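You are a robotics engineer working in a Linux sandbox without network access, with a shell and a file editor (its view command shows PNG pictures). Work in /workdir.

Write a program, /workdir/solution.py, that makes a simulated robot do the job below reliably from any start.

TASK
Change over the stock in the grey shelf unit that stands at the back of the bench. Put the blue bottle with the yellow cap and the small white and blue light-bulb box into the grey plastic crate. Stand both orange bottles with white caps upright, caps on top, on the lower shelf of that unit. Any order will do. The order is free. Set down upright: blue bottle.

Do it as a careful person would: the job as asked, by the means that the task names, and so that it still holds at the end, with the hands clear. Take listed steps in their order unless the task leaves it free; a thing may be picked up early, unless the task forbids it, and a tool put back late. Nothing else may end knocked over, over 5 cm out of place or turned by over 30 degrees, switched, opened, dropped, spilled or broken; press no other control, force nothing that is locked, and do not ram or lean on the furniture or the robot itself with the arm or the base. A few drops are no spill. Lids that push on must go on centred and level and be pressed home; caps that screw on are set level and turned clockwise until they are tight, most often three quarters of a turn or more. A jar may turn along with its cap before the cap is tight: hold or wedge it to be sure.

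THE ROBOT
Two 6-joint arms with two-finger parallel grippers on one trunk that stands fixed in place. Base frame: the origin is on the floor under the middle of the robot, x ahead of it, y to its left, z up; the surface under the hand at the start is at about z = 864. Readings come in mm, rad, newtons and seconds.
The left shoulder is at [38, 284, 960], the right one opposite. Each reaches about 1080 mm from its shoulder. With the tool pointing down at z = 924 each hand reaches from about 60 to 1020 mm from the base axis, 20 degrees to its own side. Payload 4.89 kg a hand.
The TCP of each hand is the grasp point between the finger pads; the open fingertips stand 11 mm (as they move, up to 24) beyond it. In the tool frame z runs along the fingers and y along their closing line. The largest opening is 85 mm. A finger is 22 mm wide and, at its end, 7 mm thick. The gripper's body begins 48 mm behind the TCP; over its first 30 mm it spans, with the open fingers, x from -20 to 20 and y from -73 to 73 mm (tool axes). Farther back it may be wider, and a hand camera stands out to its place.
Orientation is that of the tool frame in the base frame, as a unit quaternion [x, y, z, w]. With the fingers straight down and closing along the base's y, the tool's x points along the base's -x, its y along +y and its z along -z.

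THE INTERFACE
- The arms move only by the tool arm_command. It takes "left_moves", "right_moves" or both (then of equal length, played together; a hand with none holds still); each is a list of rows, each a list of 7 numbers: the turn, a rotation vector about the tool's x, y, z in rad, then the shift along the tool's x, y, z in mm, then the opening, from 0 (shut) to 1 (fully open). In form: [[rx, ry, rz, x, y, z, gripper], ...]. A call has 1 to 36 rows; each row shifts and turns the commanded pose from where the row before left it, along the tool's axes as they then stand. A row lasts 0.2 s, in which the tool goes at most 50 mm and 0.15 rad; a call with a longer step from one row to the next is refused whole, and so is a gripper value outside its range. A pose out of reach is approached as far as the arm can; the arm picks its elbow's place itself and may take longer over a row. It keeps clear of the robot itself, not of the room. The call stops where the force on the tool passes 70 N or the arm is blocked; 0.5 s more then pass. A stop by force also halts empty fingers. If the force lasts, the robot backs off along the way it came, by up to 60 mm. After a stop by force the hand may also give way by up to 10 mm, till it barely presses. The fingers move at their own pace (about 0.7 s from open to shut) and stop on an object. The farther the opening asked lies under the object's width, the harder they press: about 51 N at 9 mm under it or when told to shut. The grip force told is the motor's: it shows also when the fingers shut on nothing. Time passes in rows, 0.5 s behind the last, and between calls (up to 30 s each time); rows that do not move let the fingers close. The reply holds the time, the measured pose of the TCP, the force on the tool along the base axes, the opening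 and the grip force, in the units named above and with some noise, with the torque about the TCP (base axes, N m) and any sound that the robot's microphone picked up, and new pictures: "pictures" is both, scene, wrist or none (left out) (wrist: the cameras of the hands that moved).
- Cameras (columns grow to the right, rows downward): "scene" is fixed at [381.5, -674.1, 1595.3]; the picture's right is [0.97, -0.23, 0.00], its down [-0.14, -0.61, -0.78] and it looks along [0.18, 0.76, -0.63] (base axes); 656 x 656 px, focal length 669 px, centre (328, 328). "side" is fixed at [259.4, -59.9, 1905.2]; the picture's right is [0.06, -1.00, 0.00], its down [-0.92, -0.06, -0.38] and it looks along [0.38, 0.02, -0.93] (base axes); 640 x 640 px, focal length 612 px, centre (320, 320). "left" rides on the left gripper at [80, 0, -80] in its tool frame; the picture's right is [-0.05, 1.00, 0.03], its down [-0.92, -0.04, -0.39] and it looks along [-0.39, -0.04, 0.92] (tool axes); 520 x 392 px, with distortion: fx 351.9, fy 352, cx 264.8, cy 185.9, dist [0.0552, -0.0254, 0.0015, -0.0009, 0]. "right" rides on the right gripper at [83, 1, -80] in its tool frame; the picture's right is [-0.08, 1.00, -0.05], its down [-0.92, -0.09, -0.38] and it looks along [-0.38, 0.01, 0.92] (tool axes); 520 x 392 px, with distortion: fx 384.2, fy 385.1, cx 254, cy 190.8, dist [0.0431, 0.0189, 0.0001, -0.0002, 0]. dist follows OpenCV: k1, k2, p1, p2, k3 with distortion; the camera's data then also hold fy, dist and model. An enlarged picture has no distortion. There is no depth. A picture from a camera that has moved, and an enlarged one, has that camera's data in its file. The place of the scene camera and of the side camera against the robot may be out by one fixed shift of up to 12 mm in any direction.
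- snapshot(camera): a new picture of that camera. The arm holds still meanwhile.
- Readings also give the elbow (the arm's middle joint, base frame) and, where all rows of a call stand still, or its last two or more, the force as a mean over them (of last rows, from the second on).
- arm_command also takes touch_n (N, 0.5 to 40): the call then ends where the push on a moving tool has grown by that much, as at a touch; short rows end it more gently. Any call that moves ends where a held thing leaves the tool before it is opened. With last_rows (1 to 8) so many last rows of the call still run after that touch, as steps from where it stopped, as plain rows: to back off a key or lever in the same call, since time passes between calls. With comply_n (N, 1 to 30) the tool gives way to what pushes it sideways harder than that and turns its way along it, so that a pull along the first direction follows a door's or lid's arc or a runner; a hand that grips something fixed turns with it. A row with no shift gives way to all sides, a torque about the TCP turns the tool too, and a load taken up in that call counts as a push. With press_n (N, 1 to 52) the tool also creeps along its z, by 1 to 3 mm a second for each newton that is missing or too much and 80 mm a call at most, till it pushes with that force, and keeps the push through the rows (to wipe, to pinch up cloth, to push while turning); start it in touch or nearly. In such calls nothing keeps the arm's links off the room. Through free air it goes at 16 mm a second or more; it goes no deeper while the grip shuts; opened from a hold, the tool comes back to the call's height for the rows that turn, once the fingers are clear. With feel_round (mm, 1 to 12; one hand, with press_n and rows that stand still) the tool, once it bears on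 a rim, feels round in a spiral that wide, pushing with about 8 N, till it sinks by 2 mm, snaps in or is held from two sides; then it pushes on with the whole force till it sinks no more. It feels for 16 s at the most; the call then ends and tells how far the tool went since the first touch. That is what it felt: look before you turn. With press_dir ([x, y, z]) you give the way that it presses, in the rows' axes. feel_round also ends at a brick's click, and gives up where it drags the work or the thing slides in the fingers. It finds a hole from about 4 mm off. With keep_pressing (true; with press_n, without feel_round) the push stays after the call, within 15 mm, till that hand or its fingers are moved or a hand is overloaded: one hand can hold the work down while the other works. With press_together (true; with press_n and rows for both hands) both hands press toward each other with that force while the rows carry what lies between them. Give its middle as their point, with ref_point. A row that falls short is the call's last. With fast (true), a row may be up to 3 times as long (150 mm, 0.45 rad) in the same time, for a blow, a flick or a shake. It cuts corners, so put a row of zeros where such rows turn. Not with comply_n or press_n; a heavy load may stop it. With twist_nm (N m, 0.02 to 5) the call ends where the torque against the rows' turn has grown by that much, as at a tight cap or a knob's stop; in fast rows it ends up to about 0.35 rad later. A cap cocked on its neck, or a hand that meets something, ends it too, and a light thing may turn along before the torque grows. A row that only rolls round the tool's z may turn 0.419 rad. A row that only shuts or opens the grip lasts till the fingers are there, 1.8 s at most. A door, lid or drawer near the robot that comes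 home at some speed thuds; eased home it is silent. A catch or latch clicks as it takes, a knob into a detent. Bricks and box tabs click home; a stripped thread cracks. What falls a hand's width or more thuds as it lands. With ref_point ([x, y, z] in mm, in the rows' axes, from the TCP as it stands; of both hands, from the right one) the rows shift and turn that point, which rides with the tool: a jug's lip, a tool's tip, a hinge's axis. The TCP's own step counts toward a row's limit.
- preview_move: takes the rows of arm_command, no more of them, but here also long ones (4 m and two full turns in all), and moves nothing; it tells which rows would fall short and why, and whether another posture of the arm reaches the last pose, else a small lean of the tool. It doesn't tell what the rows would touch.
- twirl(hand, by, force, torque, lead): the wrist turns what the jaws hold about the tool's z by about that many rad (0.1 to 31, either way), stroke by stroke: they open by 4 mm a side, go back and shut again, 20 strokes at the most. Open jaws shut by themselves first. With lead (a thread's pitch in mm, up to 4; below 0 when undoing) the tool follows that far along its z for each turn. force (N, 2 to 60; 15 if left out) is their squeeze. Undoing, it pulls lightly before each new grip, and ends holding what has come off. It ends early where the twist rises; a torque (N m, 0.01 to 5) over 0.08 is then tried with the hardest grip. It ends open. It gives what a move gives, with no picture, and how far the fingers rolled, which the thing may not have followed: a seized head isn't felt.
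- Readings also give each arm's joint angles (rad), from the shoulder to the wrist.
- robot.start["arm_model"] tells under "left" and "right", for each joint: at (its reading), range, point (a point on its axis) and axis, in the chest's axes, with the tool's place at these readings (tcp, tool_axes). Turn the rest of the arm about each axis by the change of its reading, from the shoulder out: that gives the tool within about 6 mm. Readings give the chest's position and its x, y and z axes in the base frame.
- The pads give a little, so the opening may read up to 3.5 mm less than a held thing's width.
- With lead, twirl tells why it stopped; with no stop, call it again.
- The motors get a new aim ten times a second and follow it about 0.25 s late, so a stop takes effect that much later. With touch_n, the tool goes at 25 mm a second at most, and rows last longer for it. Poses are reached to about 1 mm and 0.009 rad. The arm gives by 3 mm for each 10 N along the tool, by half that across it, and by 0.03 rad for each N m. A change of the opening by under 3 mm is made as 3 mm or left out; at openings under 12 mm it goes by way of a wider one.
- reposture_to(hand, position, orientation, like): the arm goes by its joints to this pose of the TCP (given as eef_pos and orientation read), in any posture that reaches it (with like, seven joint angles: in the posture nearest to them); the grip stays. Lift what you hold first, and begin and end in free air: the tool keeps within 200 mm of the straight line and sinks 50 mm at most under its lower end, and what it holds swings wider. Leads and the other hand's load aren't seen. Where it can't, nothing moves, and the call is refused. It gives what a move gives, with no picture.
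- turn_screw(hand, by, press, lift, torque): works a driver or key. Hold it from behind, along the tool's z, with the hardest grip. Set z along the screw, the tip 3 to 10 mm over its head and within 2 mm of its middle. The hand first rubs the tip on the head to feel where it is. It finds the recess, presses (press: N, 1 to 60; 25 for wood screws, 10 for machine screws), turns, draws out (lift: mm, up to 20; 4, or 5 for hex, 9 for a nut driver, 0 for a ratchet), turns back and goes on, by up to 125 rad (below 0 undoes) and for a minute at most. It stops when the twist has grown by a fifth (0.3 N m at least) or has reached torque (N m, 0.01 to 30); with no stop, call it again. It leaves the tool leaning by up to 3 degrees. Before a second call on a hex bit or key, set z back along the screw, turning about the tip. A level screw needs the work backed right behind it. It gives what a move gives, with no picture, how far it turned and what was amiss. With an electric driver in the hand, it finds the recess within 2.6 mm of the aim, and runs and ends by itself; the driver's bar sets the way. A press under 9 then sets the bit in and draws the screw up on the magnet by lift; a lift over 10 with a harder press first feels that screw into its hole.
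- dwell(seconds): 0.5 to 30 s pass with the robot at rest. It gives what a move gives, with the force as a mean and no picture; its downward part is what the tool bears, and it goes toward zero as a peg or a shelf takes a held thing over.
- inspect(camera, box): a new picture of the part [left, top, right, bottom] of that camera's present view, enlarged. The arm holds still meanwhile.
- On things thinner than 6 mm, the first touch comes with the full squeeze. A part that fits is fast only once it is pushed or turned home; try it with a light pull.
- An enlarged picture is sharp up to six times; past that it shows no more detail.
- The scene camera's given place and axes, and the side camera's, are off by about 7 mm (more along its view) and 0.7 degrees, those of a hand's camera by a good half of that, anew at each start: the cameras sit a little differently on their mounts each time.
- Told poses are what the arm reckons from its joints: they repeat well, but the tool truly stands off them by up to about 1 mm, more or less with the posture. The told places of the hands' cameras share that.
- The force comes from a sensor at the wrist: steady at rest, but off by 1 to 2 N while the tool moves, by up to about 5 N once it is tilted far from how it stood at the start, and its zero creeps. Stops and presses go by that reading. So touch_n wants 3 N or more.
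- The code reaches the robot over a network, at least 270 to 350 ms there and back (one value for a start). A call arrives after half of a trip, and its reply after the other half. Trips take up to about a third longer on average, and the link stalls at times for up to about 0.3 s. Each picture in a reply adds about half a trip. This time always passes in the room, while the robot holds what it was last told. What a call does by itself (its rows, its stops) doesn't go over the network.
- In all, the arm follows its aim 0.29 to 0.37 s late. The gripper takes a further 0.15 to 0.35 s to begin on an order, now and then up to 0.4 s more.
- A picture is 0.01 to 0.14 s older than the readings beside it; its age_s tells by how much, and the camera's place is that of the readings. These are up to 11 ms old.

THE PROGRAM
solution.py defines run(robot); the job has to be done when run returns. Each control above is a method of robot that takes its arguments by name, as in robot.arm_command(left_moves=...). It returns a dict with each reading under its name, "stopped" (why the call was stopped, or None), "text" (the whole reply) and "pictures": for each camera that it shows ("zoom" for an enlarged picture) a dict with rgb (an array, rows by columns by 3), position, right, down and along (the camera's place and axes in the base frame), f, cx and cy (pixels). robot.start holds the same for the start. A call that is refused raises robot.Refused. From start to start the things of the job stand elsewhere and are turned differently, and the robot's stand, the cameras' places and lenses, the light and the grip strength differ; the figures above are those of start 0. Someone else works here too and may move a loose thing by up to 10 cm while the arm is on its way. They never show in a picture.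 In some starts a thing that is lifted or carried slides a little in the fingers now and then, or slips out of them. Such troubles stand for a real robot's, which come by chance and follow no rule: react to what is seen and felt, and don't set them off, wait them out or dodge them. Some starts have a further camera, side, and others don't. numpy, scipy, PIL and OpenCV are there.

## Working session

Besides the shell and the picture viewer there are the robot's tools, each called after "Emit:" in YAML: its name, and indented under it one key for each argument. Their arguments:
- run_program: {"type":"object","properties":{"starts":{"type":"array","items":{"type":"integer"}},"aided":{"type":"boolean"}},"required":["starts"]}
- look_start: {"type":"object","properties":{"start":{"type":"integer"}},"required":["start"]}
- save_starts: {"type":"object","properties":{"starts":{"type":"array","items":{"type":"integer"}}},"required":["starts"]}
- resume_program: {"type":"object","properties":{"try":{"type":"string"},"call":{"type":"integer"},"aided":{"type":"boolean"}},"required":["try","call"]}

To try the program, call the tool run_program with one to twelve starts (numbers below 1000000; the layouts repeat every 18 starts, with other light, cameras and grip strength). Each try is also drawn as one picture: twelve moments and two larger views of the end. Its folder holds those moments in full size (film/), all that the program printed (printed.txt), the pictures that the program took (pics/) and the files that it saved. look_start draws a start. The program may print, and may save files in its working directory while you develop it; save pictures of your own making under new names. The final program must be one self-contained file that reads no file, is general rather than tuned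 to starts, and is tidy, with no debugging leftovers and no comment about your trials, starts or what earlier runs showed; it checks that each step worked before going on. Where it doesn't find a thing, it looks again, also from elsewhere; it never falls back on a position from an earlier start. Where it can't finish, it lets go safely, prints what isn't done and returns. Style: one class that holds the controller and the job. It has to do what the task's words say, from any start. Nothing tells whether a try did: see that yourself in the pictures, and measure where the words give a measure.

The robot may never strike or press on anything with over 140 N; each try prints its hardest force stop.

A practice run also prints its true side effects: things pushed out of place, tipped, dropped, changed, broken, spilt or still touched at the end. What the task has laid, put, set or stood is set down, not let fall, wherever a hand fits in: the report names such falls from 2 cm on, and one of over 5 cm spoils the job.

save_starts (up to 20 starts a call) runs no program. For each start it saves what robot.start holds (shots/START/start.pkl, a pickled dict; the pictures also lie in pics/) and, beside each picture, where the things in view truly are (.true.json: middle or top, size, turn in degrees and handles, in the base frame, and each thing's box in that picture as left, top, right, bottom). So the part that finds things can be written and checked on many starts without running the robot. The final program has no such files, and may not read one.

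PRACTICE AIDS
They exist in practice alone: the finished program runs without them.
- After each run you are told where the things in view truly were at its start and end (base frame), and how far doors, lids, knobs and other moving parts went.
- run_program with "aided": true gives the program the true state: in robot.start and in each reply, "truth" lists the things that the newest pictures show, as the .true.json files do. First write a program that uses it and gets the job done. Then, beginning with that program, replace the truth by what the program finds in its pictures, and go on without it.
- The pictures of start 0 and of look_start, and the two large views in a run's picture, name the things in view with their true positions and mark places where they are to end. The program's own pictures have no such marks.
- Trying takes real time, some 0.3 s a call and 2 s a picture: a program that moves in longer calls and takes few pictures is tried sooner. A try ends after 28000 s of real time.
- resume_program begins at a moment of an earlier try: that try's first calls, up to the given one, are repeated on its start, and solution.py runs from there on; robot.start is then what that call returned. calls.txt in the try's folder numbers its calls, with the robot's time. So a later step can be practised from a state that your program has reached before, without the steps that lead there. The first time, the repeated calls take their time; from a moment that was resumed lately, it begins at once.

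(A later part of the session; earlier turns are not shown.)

```bash
cd /workdir && cat src/c_robot.py src/d_class.py
```

```text
# ---- Shape of the robot ----

TRUNK = [[(-200, -560, 700), (190, 560, 800)], [(-120, -30, 800), (-60, 30, 1450)],
         [(-190, -110, 1420), (10, 110, 1700)],
         [(-15, 345, 800), (135, 495, 1030)], [(-15, -495, 800), (135, -345, 1030)]]
CAMERA_CASE = [[(-30, -30, -60), (30, 30, 10)]]
# The ranges of the six joints, less where the arm is stretched or the wrist is flat or folded back.
JOINT_RANGES = np.array([(-2.8, 2.8), (-1.0, 1.8), (.3, 2.7), (-1.0, 4.6), (.25, 2.52), (-3.0, 3.0)])
LINK_RADII = (65, 62, 65, 48, 50, 50)
# Balls along the arm: link, share of its length, radius.
ARM_BALLS = np.array([(link, share, LINK_RADII[link])
                      for link, *span in ((1, .5, 1, 4), (2, .5, .9, 2), (3, .1, .9, 9), (4, -.1, 1, 4),
                                          (5, -.2, .7, 3))
                      for share in np.linspace(*span)])


def tool_pose(states):
    heading, pitch = states[..., 3], states[..., 4:]
    along = level(heading) * np.cos(pitch) - UP * np.sin(pitch)
    closing = level(heading + np.pi / 2)
    return pose_from_axes(np.cross(closing, along), closing, along, states[..., :3])


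def arm_at(hand, states):
    """The arm's corners from shoulder to wrist, its joint angles, and their room to spare as a length."""
    side = 1 if hand == "right" else -1
    x, y, z, tcp = np.moveaxis(tool_pose(states)[..., :3, :], -1, 0)
    shoulder = np.array([60, -420 * side, 960])
    wrist = tcp - 242 * z - shoulder
    reach = np.maximum(norm(wrist[..., :2]), 135)
    swing = heading_of(wrist) - np.arcsin(side * 134 / reach)
    ahead, inward = level(swing), level(swing + side * np.pi / 2)
    lean = np.arctan2(-dot(z, ahead), -z[..., 2])
    last_link = ahead * np.cos(lean)[..., None] - UP * np.sin(lean)[..., None]
    knuckle = wrist - 100 * last_link
    out, high = dot(knuckle, ahead), knuckle[..., 2]
    upper, fore = 425, 392
    bend = np.arccos(np.clip((out ** 2 + high ** 2 - upper ** 2 - fore ** 2) / (2 * upper * fore), -1, 1))
    lift = np.arctan2(out, high) - np.arctan2(fore * np.sin(bend), upper + fore * np.cos(bend))
    elbow = upper * (ahead * np.sin(lift)[..., None] + UP * np.cos(lift)[..., None])
    joints = np.stack([swing, lift, bend, lift + bend - lean, np.arccos(np.clip(dot(z, inward), -1, 1)),
                       np.arctan2(dot(last_link, y), -dot(last_link, x))], -1)
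    spare = np.minimum(joints - JOINT_RANGES[:, 0], JOINT_RANGES[:, 1] - joints).min(-1)
    spare = np.min([spare, 3.0 - abs(states[..., 3] - swing), 1.5 - abs(states[..., 4] - 1.2)], 0)
    corners = np.stack([0 * wrist, 138 * inward, elbow + 138 * inward, elbow + 7 * inward,
                        knuckle - 127 * inward, knuckle, wrist], -2)
    return SimpleNamespace(corners=shoulder + corners, joints=joints,
                           spare=np.minimum(200 * spare, reach - 190))


def arm_balls(corners):
    link, share = ARM_BALLS[:, 0].astype(int), ARM_BALLS[:, 1:2]
    return corners[..., link, :] * (1 - share) + corners[..., link + 1, :] * share


def hand_balls(opening, camera):
    """Balls (x, y, z, radius) that cover a gripper and its camera, in the tool frame."""
    jaw = opening / 2
    tip = np.sqrt(57 ** 2 - (jaw - 4.5) ** 2) - 31.5
    quarter = [((7, jaw + 4, tip - 4), (7, jaw + 5, tip - 34), 4.5),
               ((11, jaw + 9, tip - 45), (9, jaw + 25, tip - 52), 9.5),
               ((8, .7 * jaw + 36, tip - 67), (8, 61, tip - 98), 10),
               ((9, .4 * jaw + 8, -60), (9, .4 * jaw + 8, -60), 11),
               ((19, 19, -119), (19, 19, -119), 15)]
    rods = [(flip * start, flip * end, radius)
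            for flip in grid((1, -1), (1, -1), [1]) for start, end, radius in quarter]
    case = placed(camera, -13 * UP)
    rods += [((0, 0, -68), (0, 0, -68), 20), ((0, -30, -88), (0, 30, -88), 21),
             ((0, 0, -140), (0, 0, -180), 43), ((0, 0, -220), (0, 0, -262), 48),
             ((-44, -10, -98), (-44, 10, -98), 15), ((-44, -10, -113), (-44, 10, -113), 15),
             ((-38, 0, -180), (-38, 0, -180), 14), ((42, 0, -122), case, 12), (case, case, 23)]
    return np.array([[*centre, radius] for start, end, radius in rods
                     for centre in along_line(start, end, 2 * radius)])


def unwound(hand, states):
    """The same states with their headings within half a turn of the arm's own."""
    states = np.array(states, float)
    swing = arm_at(hand, states).joints[..., 0]
    states[..., 3] = swing + (states[..., 3] - swing + np.pi) % (2 * np.pi) - np.pi
    return states


def backed(states, distance):
    """The states drawn back along the fingers."""
    states = np.array(states, float)
    states[..., :3] -= distance * tool_pose(states)[..., :3, 2]
    return states


def apart(first, second):
    return norm((first - second) * STATE_MM)


def between(start, end, step):
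    return along_line(start * STATE_MM, end * STATE_MM, step) / STATE_MM


def camera_pose(picture):
    return pose_from_axes(*(np.array(picture[key], float) for key in ("right", "down", "along", "position")))


def comfort(room):
    """The merit of having so much free room: it falls steeply as the room runs out."""
    return -100 / (np.clip(room, 0, 30) + 2)


class Changeover:
    """The controller of both arms and the job that they do."""

    def __init__(self, robot):
        self.robot = robot
        self.reading = robot.start
        self.random = np.random.default_rng(0)
        self.cameras = robot.start["pictures"]
        self.fixed_cameras = [camera for camera in self.cameras if camera not in HANDS]
        self.lenses = {hand: inverse(self.tool(hand)) @ camera_pose(self.cameras[hand]) for hand in HANDS}
        self.mounts = {camera: np.eye(4) for camera in self.cameras}  # corrections to their told poses
        self.openings = dict.fromkeys(HANDS, FULL_OPENING)
        self.poses = {}  # where each thing was last seen
        self.missing = set(SHAPES)
        self.surveyed = False
        self.load = None  # the grasp on the thing that is being held

    # ---- Readings and commands ----

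    def tool(self, hand):
        return make_pose(self.reading[hand + "_eef_pos"],
                         Rotation.from_quat(self.reading[hand + "_orientation"]).as_rotvec())

    def state(self, hand):
        _, closing, along, place = self.tool(hand)[:3].T
        heading = heading_of(closing) - np.pi / 2
        return unwound(hand, [*place, heading, np.arctan2(-along[2], along @ level(heading))])

    def command(self, hand, steps, **options):
        """Sends rows of turns and shifts, and tells why they were stopped, if they were."""
        rows = [[*map(float, step), float(self.openings[hand] / FULL_OPENING)] for step in steps]
        self.reading = self.robot.arm_command(**{hand + "_moves": rows}, **options)
        if self.load:
            self.poses[self.load.name] = self.tool(self.load.hand) @ self.load.grip
        return self.reading["stopped"]

    def set_jaws(self, hand, opening):
        self.openings[hand] = min(opening, FULL_OPENING)
        self.command(hand, np.zeros((3, 6)))

    def weigh(self, hand, sink=0):
        """The downward force on the tool at rest, after it has sunk by so much."""
        self.command(hand, [[0, 0, 0, *-sink * self.tool(hand)[2, :3]], *np.zeros((4, 6))])
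        return -self.reading.get(hand + "_mean force", self.reading[hand + "_ft_force"])[2]

    def follow(self, hand, path, pace=33, **options):
        """Runs along a path, slowly where there is little room, and tells why it stopped, if it did."""
        pace = np.minimum(np.maximum(self.present_room(hand)(path[1:]).min(1), 5), pace)
        joint_steps = abs(np.diff(arm_at(hand, path).joints, axis=0)).max(1)
        times = np.r_[0, np.cumsum(np.maximum(apart(path[1:], path[:-1]) / pace, joint_steps / .14))]
        ticks = np.linspace(0, times[-1], int(times[-1]) + 2)[1:]
        states = np.column_stack([np.interp(ticks, times, part) for part in path.T])
        for leg in np.array_split(states, len(states) // 30 + 1):
            poses = np.vstack([[self.tool(hand)], tool_pose(leg)])
            moves = inverse(poses[:-1]) @ poses[1:]
            steps = np.c_[turn_of(moves), moves[:, :3, 3]]
            shares = int(norm(steps[0, :3]) / .145) + 1
            steps = np.vstack([steps[0] / shares] * shares + [steps[1:]])
            stopped = self.command(hand, steps, **options)
            if stopped or apart(self.state(hand), leg[-1]) > 12:
                return stopped or "the arm fell short"
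        return None

    def move(self, hand, goal, stop_short=0, **options):
        """Goes to a state by a free way, or to within so much of it along that way."""
        path = self.route(self.present_room(hand), self.state(hand), goal)
        if path is None:
            raise RuntimeError(f"the {hand} hand found no free way")
        to_go = np.cumsum(apart(path[1:], path[:-1])[::-1])
        path = path[:max(2, 1 + np.count_nonzero(to_go >= stop_short))]
        stopped = self.follow(hand, path, 22 if self.load else 33, **options)
        if stopped:
            raise RuntimeError(stopped)

    # ---- Free ways ----

    def solids(self, without=()):
        return [solid for name, pose in self.poses.items() if name not in without
                for solid in solids_of(pose, SHAPES[name].blocks)]

    @staticmethod
    def arm_solids(hand, state, margin=0):
        corners = [*arm_at(hand, state).corners, backed(state, 70)[:3]]
        return [rod_solid(*rod) for rod in zip(corners, corners[1:], np.r_[LINK_RADII, 95] + margin)]

    def obstacles(self, hand, without=()):
        """All that a hand has to keep clear of; a bottle not yet seen may stand anywhere on the bench."""
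        other = HANDS[hand == "left"]
        solids = self.solids(without) + solids_of(np.eye(4), TRUNK)
        solids += self.arm_solids(other, self.state(other), margin=40)
        for camera in self.fixed_cameras:
            solids += solids_of(camera_pose(self.cameras[camera]), CAMERA_CASE)
        if SHELF not in self.poses:
            return solids + solids_of(np.eye(4), UNEXPLORED)
        unseen = [] if self.surveyed else [[(-540, -1300, 0), (0, 330, 240)]]
        return solids + solids_of(self.poses[SHELF], BENCH + KEEP_OUT + unseen)

    def room(self, hand, opening, solids, load=None):
        """A function that tells, for states of a hand, the room left round each part of arm and load."""
        balls = hand_balls(opening, self.lenses[hand])
        outermost = balls[balls[:, 3] > 10]
        if load:
            carried = SHAPES[load.name].balls.copy()
            carried[:, :3] = placed(load.grip, carried[:, :3])
            balls, outermost = np.vstack([balls, carried]), np.vstack([outermost, carried[::4]])
        radii = np.r_[balls[:, 3], ARM_BALLS[:, 2]]

        def room_at(states):
            arm, tool = arm_at(hand, states), tool_pose(states)
            centres = np.concatenate([placed(tool, balls[:, :3]), arm_balls(arm.corners)], 1)
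            parts = [distance_to(solids, centres) - radii, arm.spare]
            for link in (1, 3):
                rod = (arm.corners[:, link + 1] - arm.corners[:, link])[:, None]
                offsets = placed(tool, outermost[:, :3]) - arm.corners[:, link, None]
                offsets -= np.clip(dot(offsets, rod) / dot(rod, rod), 0, 1)[..., None] * rod
                parts.append((norm(offsets) - outermost[:, 3]).min(1) - LINK_RADII[link] + 8)
            return np.column_stack(parts)
        return room_at

    def present_room(self, hand):
        load = self.load if self.load and self.load.hand == hand else None
        opening = min(self.reading[hand + "_grip_width"], FULL_OPENING)
        return self.room(hand, opening, self.obstacles(hand, [load.name] if load else []), load)

    def route(self, room, start, goal):
        """A path of closely spaced states that keeps the widest margin that can be had, or None."""
        ends = np.array([start, goal])
        at_ends = room(ends).min(1) - 1.5
        straight = np.vstack([between(start, goal, 5), goal])
        if apart(start, goal) < 100 and room(straight).min() > min(*at_ends, 20):
            return straight
        for margin, widening in ((30, .2), (20, .08), (13, .04), (7, .01)):
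            def clear(states):
                needed = (at_ends + widening * apart(states[:, None], ends)).min(1)
                return room(states).min(1) > np.minimum(needed, margin)

            if clear(straight).all():
                return straight
            path = self.connect(clear, [self.way_out(room, end, margin + 5) for end in ends])
            if path is not None:
                return self.shortened(clear, path)
        return None

    @staticmethod
    def way_out(room, state, wanted):
        """Small steps from a tight place toward more room."""
        nudges = grid(*[(0, 1, -1)] * 5)
        nudges = 5 * unit(nudges[abs(nudges).sum(1) <= 2]) / STATE_MM
        path = [state]
        for _ in range(50):
            gaps = room(path[-1] + nudges)
            best = np.exp(-gaps / 2.5).sum(1).argmin()
            if best == 0 or gaps[0].min() > wanted:
                break
            path.append(path[-1] + nudges[best])
        return path

    def connect(self, clear, seeds):
        """Grows a random tree from each of two paths until they meet; the path from root to root."""
        trees = [SimpleNamespace(states=seed, parents=list(range(-1, len(seed) - 1))) for seed in seeds]

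        def grow(tree, target):
            nearest = int(apart(np.array(tree.states), target).argmin())
            line = between(tree.states[nearest], target, 8)[:60]
            free = np.argmin(np.r_[clear(line), False])
            for state in line[:free][:0:-5][::-1]:
                tree.states.append(state)
                tree.parents.append(nearest)
                nearest = len(tree.states) - 1
            return nearest

        def to_root(tree, node):
            return [] if node < 0 else [tree.states[node]] + to_root(tree, tree.parents[node])

        for attempt in range(300):
            one, other = trees[attempt % 2], trees[1 - attempt % 2]
            around = one.states[self.random.integers(len(one.states))]
            scatter = self.random.choice([40, 100, 200]) * (self.random.normal(size=5) + RISE / 2)
            tips = [grow(one, around + scatter / STATE_MM)]
            tips.append(grow(other, one.states[tips[0]]))
            if apart(one.states[tips[0]], other.states[tips[1]]) < 1e-3:
                corners = to_root(one, tips[0])[::-1] + to_root(other, tips[1])
                corners = corners[::-1] if attempt % 2 else corners
                return np.vstack([between(a, b, 8) for a, b in zip(corners, corners[1:])])
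        return None

    def shortened(self, clear, path):
        """Straightens stretches of a path, in all of its parts or in some."""
        for attempt in range(120):
            first, last = np.sort(self.random.choice(len(path), 2, replace=False))
            straight = np.linspace(path[first], path[last], last - first + 1)
            stretch = (np.where(self.random.random(5) < .4, straight, path[first:last + 1]) if attempt % 2
                       else np.vstack([between(path[first], path[last], 8), path[last]]))
            if clear(stretch).all():
                path = np.vstack([path[:first], stretch, path[last + 1:]])
        return path

    # ---- Where to look from ----

    def middle(self, name):
        return placed(self.poses[name], SHAPES[name].middle)

    def work_area(self):
        """Points that should stay in sight: the things, or at first what the fixed cameras point at."""
        if SHELF in self.poses:
            return np.vstack([placed(self.poses[SHELF], grid((-450, -50), (-250, 0, 250), [120])),
                              *map(self.middle, self.poses)])
        poses = np.array([camera_pose(self.cameras[camera]) for camera in self.fixed_cameras])
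        aims = poses[:, :3, 3] + poses[:, :3, 2] * (1000 - poses[:, 2:3, 3]) / poses[:, 2:3, 2]
        centre = np.clip(aims.mean(0), (500, -900, 0), (900, 900, 1000))
        return centre + grid((-200, 200), (-250, 0, 250), (-100, 200))

    def stand_aside(self, hand):
        """Parks a hand facing the work, where it hides least of it from the fixed cameras."""
        side = 1 if hand == "left" else -1
        bearing, distance, height = grid(np.array([20, 50, 80]) * DEG * side, (400, 500), (1230, 1400)).T
        places = (60, 420 * side, 0) + level(bearing) * distance[:, None] + UP * height[:, None]
        work = self.work_area()
        states = unwound(hand, np.c_[places, heading_of(work.mean(0) - places), 0 * height + 55 * DEG])
        eyes = np.repeat([self.cameras[camera]["position"] for camera in self.fixed_cameras], len(work), 0)
        rays = np.tile(work, (len(self.fixed_cameras), 1)) - eyes
        merits = comfort(self.present_room(hand)(states).min(1))
        for number, state in enumerate(states):
            arm = self.arm_solids(hand, state)
            merits[number] += min(distance_to(arm, work).min(), 600) / 150
            merits[number] -= 10 * np.mean(first_hit(arm, eyes, rays) < 1)
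        ways = apart(states, self.state(hand))
        for best in np.argsort(ways / 600 - merits)[:3]:
            if ways[best] < 80 or self.attempt(self.move, hand, states[best]):
                return

    def viewpoint(self, hand, target, heading, pitch, distance):
        """A free state from which the hand's camera sees a point, as near as may be to the view asked for."""
        views = grid(heading + np.arange(-90, 91, 15) * DEG, np.arange(30, 106, 15) * DEG,
                     distance + np.arange(-50, 451, 100))
        states = np.c_[np.zeros((len(views), 3)), views[:, :2]]
        eyes = tool_pose(states) @ self.lenses[hand]
        rays = views[:, 2:] * turned(eyes, np.array([0, -.1, 1]))
        states[:, :3] = target - rays - eyes[:, :3, 3]
        states = unwound(hand, states)
        cost = norm((views - (heading, pitch, distance)) * (1, 2, .004))
        cost += 3 * (first_hit(solids_of(self.poses[SHELF], SHAPES[SHELF].blocks), target - rays, rays) < 1)
        cost[self.present_room(hand)(states).min(1) < 33] = np.inf
        return states[cost.argmin()] if np.isfinite(cost.min()) else None
```

```bash
cd /workdir && cat src/e_vision.py
```

```text
    # ---- Pictures ----

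    def look(self, cameras):
        """New views from some cameras, free of distortion."""
        boxes = {camera: [0, 0, *self.cameras[camera]["rgb"].shape[1::-1]] for camera in cameras}
        return [self.make_view(camera, self.robot.inspect(camera=camera, box=box)["pictures"]["zoom"])
                for camera, box in boxes.items()]

    def make_view(self, camera, picture):
        """A picture with its camera's data, its match with each colour, and the depth of the robot in it."""
        rgb = cv2.GaussianBlur(np.float32(picture["rgb"]), (0, 0), .8)
        view = SimpleNamespace(camera=camera, told=inverse(camera_pose(picture)), focal=float(picture["f"]),
                               centre=np.float32([picture["cx"], picture["cy"]]) - .5, rgb=rgb,
                               matches=colour_matches(rgb), distances=edge_distances(rgb),
                               robot=np.full(rgb.shape[:2], np.inf, np.float32))
        balls = []
        for hand in HANDS:
            gripper = hand_balls(min(self.reading[hand + "_grip_width"], FULL_OPENING), self.lenses[hand])
            arm = arm_balls(arm_at(hand, self.state(hand)).corners)
            balls += zip(placed(self.into(view) @ self.tool(hand), gripper[:, :3]), gripper[:, 3])
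            balls += zip(placed(self.into(view), arm), ARM_BALLS[:, 2])
        all_round = unit(grid(*[np.arange(-2, 3)] * 3))
        for centre, radius in sorted(balls, key=lambda ball: -ball[0][2]):
            points = centre + all_round * (radius + 2.5 + centre[2] / 100)
            points = points[points[:, 2] > 15]
            if len(points) > 2:
                cv2.fillConvexPoly(view.robot, cv2.convexHull(np.int32(self.pixels(view, points))), centre[2])
        return view

    def into(self, view):
        """The way from the base frame into a view's camera."""
        return self.mounts[view.camera] @ view.told

    @staticmethod
    def pixels(view, points):
        return view.centre + view.focal * points[..., :2] / np.maximum(points[..., 2:], 1)

    def lookup(self, view, points):
        """The row and column at which points show, and whether they are in the picture and clear of the robot."""
        column, row = np.moveaxis(np.int32(self.pixels(view, points) + .5), -1, 0)
        height, width = view.robot.shape
        inside = (column > 1) & (column < width - 2) & (row > 1) & (row < height - 2) & (points[..., 2] > 15)
        spots = row.clip(0, height - 1), column.clip(0, width - 1)
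        return spots, inside & (view.robot[spots] > points[..., 2])

    def depths(self, view, solids, pixels):
        """How far along a camera's axis the nearest solid lies at each of some pixels."""
        camera = inverse(self.into(view))
        rays = np.c_[(pixels - view.centre) / view.focal, np.ones(len(pixels))]
        return first_hit(solids, camera[:3, 3], turned(camera, rays))

    @staticmethod
    def contour(rows, poses):
        """The outline points of a shape at poses in a camera's frame: pose number, point, normal and colour."""
        eyes = -np.einsum("nji,nj->ni", poses[:, :3, :3], poses[:, :3, 3])
        one = eyes @ rows[:, 6:9].T - dot(rows[:, 0:3], rows[:, 6:9])
        other = eyes @ rows[:, 9:12].T - dot(rows[:, 3:6], rows[:, 9:12])
        on = np.nonzero((one * other < 0) & (one * rows[:, 13] >= 0))
        poses, rows, share = poses[on[0]], rows[on[1]], (one[on] / (one[on] - other[on]))[:, None]
        points = dot(poses[:, :3, :3], (rows[:, 0:3] + share * (rows[:, 3:6] - rows[:, 0:3]))[:, None])
        normals = dot(poses[:, :2, :3], (rows[:, 6:9] + share * (rows[:, 9:12] - rows[:, 6:9]))[:, None])
        return on[0], points + poses[:, :3, 3], unit(normals), np.int32(rows[:, 12])

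    # ---- Fitting shapes to pictures ----

    def edges(self, name, pose, view, reach):
        """The points of a thing's outline, each with its offset to the picture's edge within reach."""
        _, points, normals, colours = self.contour(SHAPES[name].outline, self.into(view) @ pose[None])
        shown = self.lookup(view, points)[1]
        if shown.any():
            hiding = self.solids([name]) + solids_of(pose, SHAPES[name].blocks if name in (SHELF, CRATE) else [])
            shown &= self.depths(view, hiding, self.pixels(view, points)) > points[:, 2] - 14
        if shown.sum() < 5:
            return None
        points, normals, colours = points[shown], normals[shown], colours[shown]
        scale = view.focal / np.median(points[:, 2])
        span = int(np.clip(reach * scale, 3, 45))
        steps = np.arange(-span - 2, span + 3)
        spots = self.pixels(view, points)[:, None] + steps[:, None] * normals[:, None]
        sideways = (normals[:, ::-1] * [1, -1])[:, None]
        strips = sum(cv2.remap(view.rgb, np.float32(spots + shift * sideways), None, cv2.INTER_LINEAR,
                               borderMode=cv2.BORDER_REPLICATE) for shift in (-2, 0, 2)) / 3
        fall = -np.gradient(dot(strips, CONTRAST[colours, None]), axis=1)
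        fall = np.maximum(fall, -fall * REVERSED[colours, None])
        before, here, after = fall[:, :-2], fall[:, 1:-1], fall[:, 2:]
        peaks = here / (here + 4) * ((here >= before) & (here > after) & (here > .8))
        offsets = steps[1:-1] + np.clip((after - before) / (2 * (2 * here - before - after) + 1e-6), -.5, .5)

        # The points first vote for one shift of the whole outline; each then takes its edge near that.
        soft = np.max([maximum_filter1d(peaks, 2 * k + 1, axis=1) * np.exp(-(k / (1 + span / 6)) ** 2)
                       for k in range(2 + span // 3)], 0)
        shifts = grid(*[np.linspace(-span, span, 21)] * 2)
        shifts = shifts[norm(shifts) <= span]
        each = np.arange(len(points))
        votes = soft[each, np.rint(shifts @ normals.T).astype(int) + span + 1].mean(1)
        shift = shifts[np.argmax(votes * (1 - .15 * (norm(shifts) / span) ** 2))]
        weights = peaks * np.exp(-((offsets - (normals @ shift)[:, None]) / (1.5 + span / 3)) ** 2)
        best = each, weights.argmax(1)
        return SimpleNamespace(points=points, normals=normals, offsets=offsets[best], weights=weights[best],
                               noise=.6 * np.hypot(1, scale))

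    def holding(self, name):
        return self.load is not None and self.load.name == name

    def freedom(self, name, poses):
        """For poses of a thing, the frame in which it can move, and how freely it turns and shifts on each axis."""
        if self.holding(name):
            return self.tool(self.load.hand), np.array([.03, .06, .02, 2, .7, 2])
        askew = abs(poses[..., 2, :3]).max(-1, keepdims=True) < np.cos(2 * DEG)
        spreads = np.where(askew, [.03, .03, 4, 3, 3, 3], [.0005, .0005, 4, 3, 3, .3 if self.surveyed else 2])
        spreads[..., 2] /= norm(turned(poses, SHAPES[name].corners - SHAPES[name].middle)[..., :2]).max(-1)
        return make_pose(placed(poses, SHAPES[name].middle)), spreads

    def fit(self, poses, views, reaches, cameras=()):
        """The poses of things, moved until outlines and edges agree; some cameras may move on their mounts too."""
        names = list(poses)
        pivots, spreads = map(list, zip(*map(self.freedom, names, poses.values())))
        play = [np.repeat((.007, 5) if camera in HANDS else (.013, 12), 3) for camera in cameras]
        spreads = np.array(spreads + play)
        shared = np.zeros_like(spreads)
        if cameras:  # all things stand on one bench, so they rise and sink together
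            spreads[:len(names), 5], shared[:len(names), 5] = .3, 10
        stiffness = inverse(np.diag(spreads.ravel() ** 2) + np.outer(shared, shared))
        total = np.ravel([np.r_[turn_of(pose), pose[:3, 3]]
                          for pose in [np.eye(4)] * len(names) + [self.mounts[camera] for camera in cameras]])
        for reach in reaches:
            equations = [np.zeros((1, len(total) + 2))]
            for (number, name), view in product(enumerate(names), views):
                found = self.edges(name, poses[name], view, reach)
                if found is None:
                    continue
                points, back = found.points, inverse(self.into(view) @ pivots[number])
                pull = np.c_[found.normals, -dot(found.normals, points[:, :2]) / points[:, 2]]
                pull *= view.focal / points[:, 2:] / found.noise
                slopes = np.zeros((len(points), len(spreads), 6))
                slopes[:, number] = np.c_[np.cross(placed(back, points), turned(back, pull)), turned(back, pull)]
                if view.camera in cameras:
                    slopes[:, len(names) + cameras.index(view.camera)] = np.c_[np.cross(points, pull), pull]
                equations.append(np.c_[found.weights * min(1, 30 / len(points)), found.offsets / found.noise,
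                                       slopes.reshape(len(points), -1)])
            equations = np.vstack(equations)
            weights, offsets, slopes = equations[:, 0], equations[:, 1], equations[:, 2:]
            trust = weights
            for tolerance in (6, 3, 2, 1.5, 1.5):
                step = np.linalg.solve(slopes.T * trust @ slopes + stiffness,
                                       slopes.T @ (trust * offsets) - stiffness @ total)
                trust = weights / (1 + ((offsets - slopes @ step) / tolerance) ** 2) ** 2
            total += step
            moves = make_pose(step.reshape(-1, 6)[:, 3:], step.reshape(-1, 6)[:, :3])
            for name, pivot, move in zip(names, pivots, moves):
                poses[name] = pivot @ move @ inverse(pivot) @ poses[name]
            for camera, move in zip(cameras, moves[len(names):]):
                self.mounts[camera] = move @ self.mounts[camera]
        return poses

    # ---- Finding things ----

    def judge(self, name, views):
        """A function that tells, for poses of a thing, how much the views speak for each and how much they show.

        A full view counts one. Outlines may be off by a slack; a share of the shape is quicker to rate."""
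        shape, others = SHAPES[name], self.solids([name])
        screens = []
        for view in views:
            rows, columns = (np.arange(0, size, 4) + 1.5 for size in view.robot.shape)
            depths = self.depths(view, others, grid(rows, columns)[:, ::-1]).reshape(len(rows), -1)
            screens.append(np.float32(depths + 10).repeat(4, 0).repeat(4, 1))

        def rate(poses, slack, detail=1000):
            surface = shape.surface[:detail]
            totals = np.zeros((2, len(poses)))
            for view, screen in zip(views, screens):
                local = np.float32(self.into(view) @ poses)
                points = placed(local, surface[:, :3])
                areas = np.maximum(-dot(turned(local, surface[:, 3:6]), points), 0) / dot(points, points) ** 1.5
                spots, free = self.lookup(view, points)
                areas *= (free & (screen[spots] > points[..., 2])) / (areas.sum(1, keepdims=True) + 1e-12)
                matches = np.maximum(view.matches[(*spots, np.int32(surface[:, 6]))], np.float32(-4 / slack))
                totals += dot(areas, matches), areas.sum(1)

                number, points, normals, _ = self.contour(shape.outline[:2 * detail], local)
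                spots, free = self.lookup(view, points)
                lengths = (free & (screen[spots] > points[:, 2])) / np.bincount(number)[number]
                leeway = slack + abs(points[:, 2]) * (.003 if self.surveyed else .012)
                ways = np.int32(heading_of(normals) * 8 / np.pi + [[8.5], [12.5]]) % 8
                misses = view.distances[(ways, *spots)] * points[:, 2] / view.focal / leeway
                along, across = np.clip(1.15 - misses, 0, 1)
                scores = along - across - .1
                if name == BULB:  # it has no telling colour, but is brighter than what is round it
                    out = leeway[:, None] * np.pad(normals, ((0, 0), (0, 1)))
                    inner, outer = (view.rgb[self.lookup(view, points + way)[0]].min(1) + 20 for way in (-out, out))
                    scores += np.clip(2 * np.log(inner / outer) - .2, -.5, .4)
                totals += [np.bincount(number, lengths * part, len(poses)) for part in (scores, 1)]
            if self.holding(name):  # it may turn between the pads, but seldom slides
                pads = placed(inverse(self.poses[name]) @ self.tool(self.load.hand), PAD_MIDDLE * UP)
                totals[0] -= norm(placed(poses - self.poses[name], pads)) / 70
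            elif name not in (SHELF, CRATE):
                totals[0] -= 2 * totals[1] * (distance_to(others, placed(poses, shape.spine)).min(1) < 3)
            return totals / 2
        return rate

    def guesses(self, name):
        """Ever wider sets of poses that a thing may have, each with the slack that its spacing calls for."""
        if name == SHELF:
            if name in self.poses:
                shifts = np.arange(-45, 46, 15)
                yield self.poses[name] @ level_pose(grid(shifts, shifts, shifts / 2, shifts / 600)), 7
            distance, bearing, turn = grid(np.arange(650, 1450, 35), np.arange(-80, 81, 2), np.arange(-36, 37, 6)).T
            yield level_pose(np.c_[level(bearing * DEG) * distance[:, None] + 860 * UP, (bearing + turn) * DEG]), 30
        elif self.holding(name):
            slides = np.arange(-60, 61, 12)
            moves = grid([0], np.arange(-100, 101, 5) * DEG, [0], slides, [0], slides)
            yield self.tool(self.load.hand) @ make_pose(moves[:, 3:], moves[:, :3]) @ self.load.grip, 8
        else:
            tilts = (0, 90) if name in STOCK else (0,)
            if name in self.poses:
                near = self.middle(name) + grid(*[np.arange(-135, 136, 15)] * 2, [0])
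                yield self.resting(name, near, tilts), 10
                if name in self.missing and name in STOCK:
                    yield self.resting(name, near, (25, 45, 65, 115)), 10
            if name in (GEL, BULB):
                shelf = grid(np.arange(-60, 61, 15), np.arange(-285, 286, 15), [0])
                yield self.resting(name, placed(self.poses[SHELF], shelf), tilts), 10
            bench = grid(np.arange(-650, 60, 25), np.arange(-725, 330, 25), [0])
            yield self.resting(name, placed(self.poses[SHELF], bench), tilts), 16

    def settled(self, name, poses):
        """Poses of a thing, each brought to rest on the bench, the lower shelf or the crate."""
        shape, bench = SHAPES[name], self.poses[SHELF]
        starts = placed(poses, shape.middle) * (1, 1, 0) + (bench[2, 3] + 300) * UP
        falls = np.minimum(first_hit(self.solids([name, BATTERIES, *STOCK]), starts, 0 * starts - UP), 300)
        rises = starts[:, 2] - falls - placed(poses, shape.corners)[..., 2].min(1)
        return make_pose(rises[:, None] * UP) @ poses

    def resting(self, name, points, tilts):
        """The poses of a thing that rests at some points, turned any way."""
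        yaws, tilts = grid(np.arange(19) * 360 / 19, tilts).T[..., None] * DEG
        turns = make_pose(turn=yaws * UP) @ make_pose(turn=tilts * (1, 0, 0)) @ make_pose(-SHAPES[name].middle)
        return self.settled(name, (make_pose(points)[:, None] @ turns).reshape(-1, 4, 4))

    def search(self, name, rate, poses, slack):
        """The best pose near any of many, which are thinned out and then shaken ever more finely."""
        for detail, tries, keep, fineness in SEARCH_ROUNDS:
            poses = np.repeat(poses, tries, 0)
            pivots, spreads = self.freedom(name, poses)
            shakes = self.random.normal(size=(len(poses), 6)) * spreads * slack * fineness / 6
            shakes[::tries] = 0
            poses = pivots @ make_pose(shakes[:, 3:], shakes[:, :3]) @ inverse(pivots) @ poses
            scores = np.concatenate([rate(batch, slack * fineness, detail)[0]
                                     for batch in np.array_split(poses, len(poses) // 1000 + 1)]).reshape(-1, tries)
            order = np.argsort(-scores.max(1))
            poses = poses[order * tries + scores.argmax(1)[order]]
            cells = np.c_[placed(poses, SHAPES[name].spine[::2]).reshape(-1, 6) // (1.5 * slack),
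                          heading_of(poses[:, :3, 0]) % np.pi // (np.pi / 4)]
            poses = poses[np.sort(np.unique(cells, axis=0, return_index=True)[1])[:keep]]
        return poses[0]

    def locate(self, name, views, trust=1):
        """Refits a thing where it was. Unless it fits well there, it is sought farther and farther away.

        The greater the trust in the old pose, the more clearly another one has to be better."""
        rate = self.judge(name, views)
        faint = not self.surveyed or name == SHELF or (name == BULB and self.holding(name))
        fair = .11 if faint else .24  # the quality that counts as a find

        def finding(pose, reaches=(12, 8, 5, 3)):
            pose = self.fit({name: pose}, views, reaches if self.surveyed else ())[name]
            evidence, shown = rate(pose[None], 3 if self.surveyed else 8)[:, 0]
            return SimpleNamespace(pose=pose, evidence=evidence, shown=shown, quality=evidence / (shown + .05))

        best = SimpleNamespace(evidence=.2, quality=0)
        if name not in self.missing:
            best = finding(self.poses[name], ())
            if best.shown < .25:
                return
            refitted = finding(best.pose)
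            if refitted.evidence > best.evidence + .04 * trust:
                best = refitted
        if best.quality < fair * (2.5 - 1.2 * trust):
            for poses, slack in self.guesses(name):
                other = finding(self.search(name, rate, poses, slack))
                if (other.quality > max(best.quality + .2 * trust, fair)
                        and other.evidence > max(best.evidence, .2 * trust) + .2 * trust):
                    best = other
                if best.quality > fair * (1 - trust / 2):
                    break
        if best.quality > fair / 3:
            self.poses[name] = best.pose
            self.missing.discard(name)
        elif not self.holding(name):
            self.missing.add(name)

    def observe(self, views):
        """Brings the poses of all loose things up to date, and with them how the load sits in the hand."""
        for name in sorted([*STOCK, BATTERIES, CRATE], key=self.holding, reverse=True):
            self.locate(name, views, trust=(.5 if name == BULB else .1) if self.holding(name) else 1)
        if self.load:
            self.load.grip = inverse(self.tool(self.load.hand)) @ self.poses[self.load.name]

    def calibrate(self, views):
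        """Finds everything and how the cameras sit, in turns, as the one sharpens the other."""
        for last in (False, False, True):
            self.surveyed = last
            for name in SHAPES:
                self.locate(name, views, trust=0)
            found = {name: self.settled(name, self.poses[name][None])[0]
                     for name in SHAPES if name not in self.missing}
            reaches = (7, 5, 4, 3) if last else (25, 20, 14, 10, 7, 5)
            self.poses.update(self.fit(found, views, reaches, list(self.cameras)))
```

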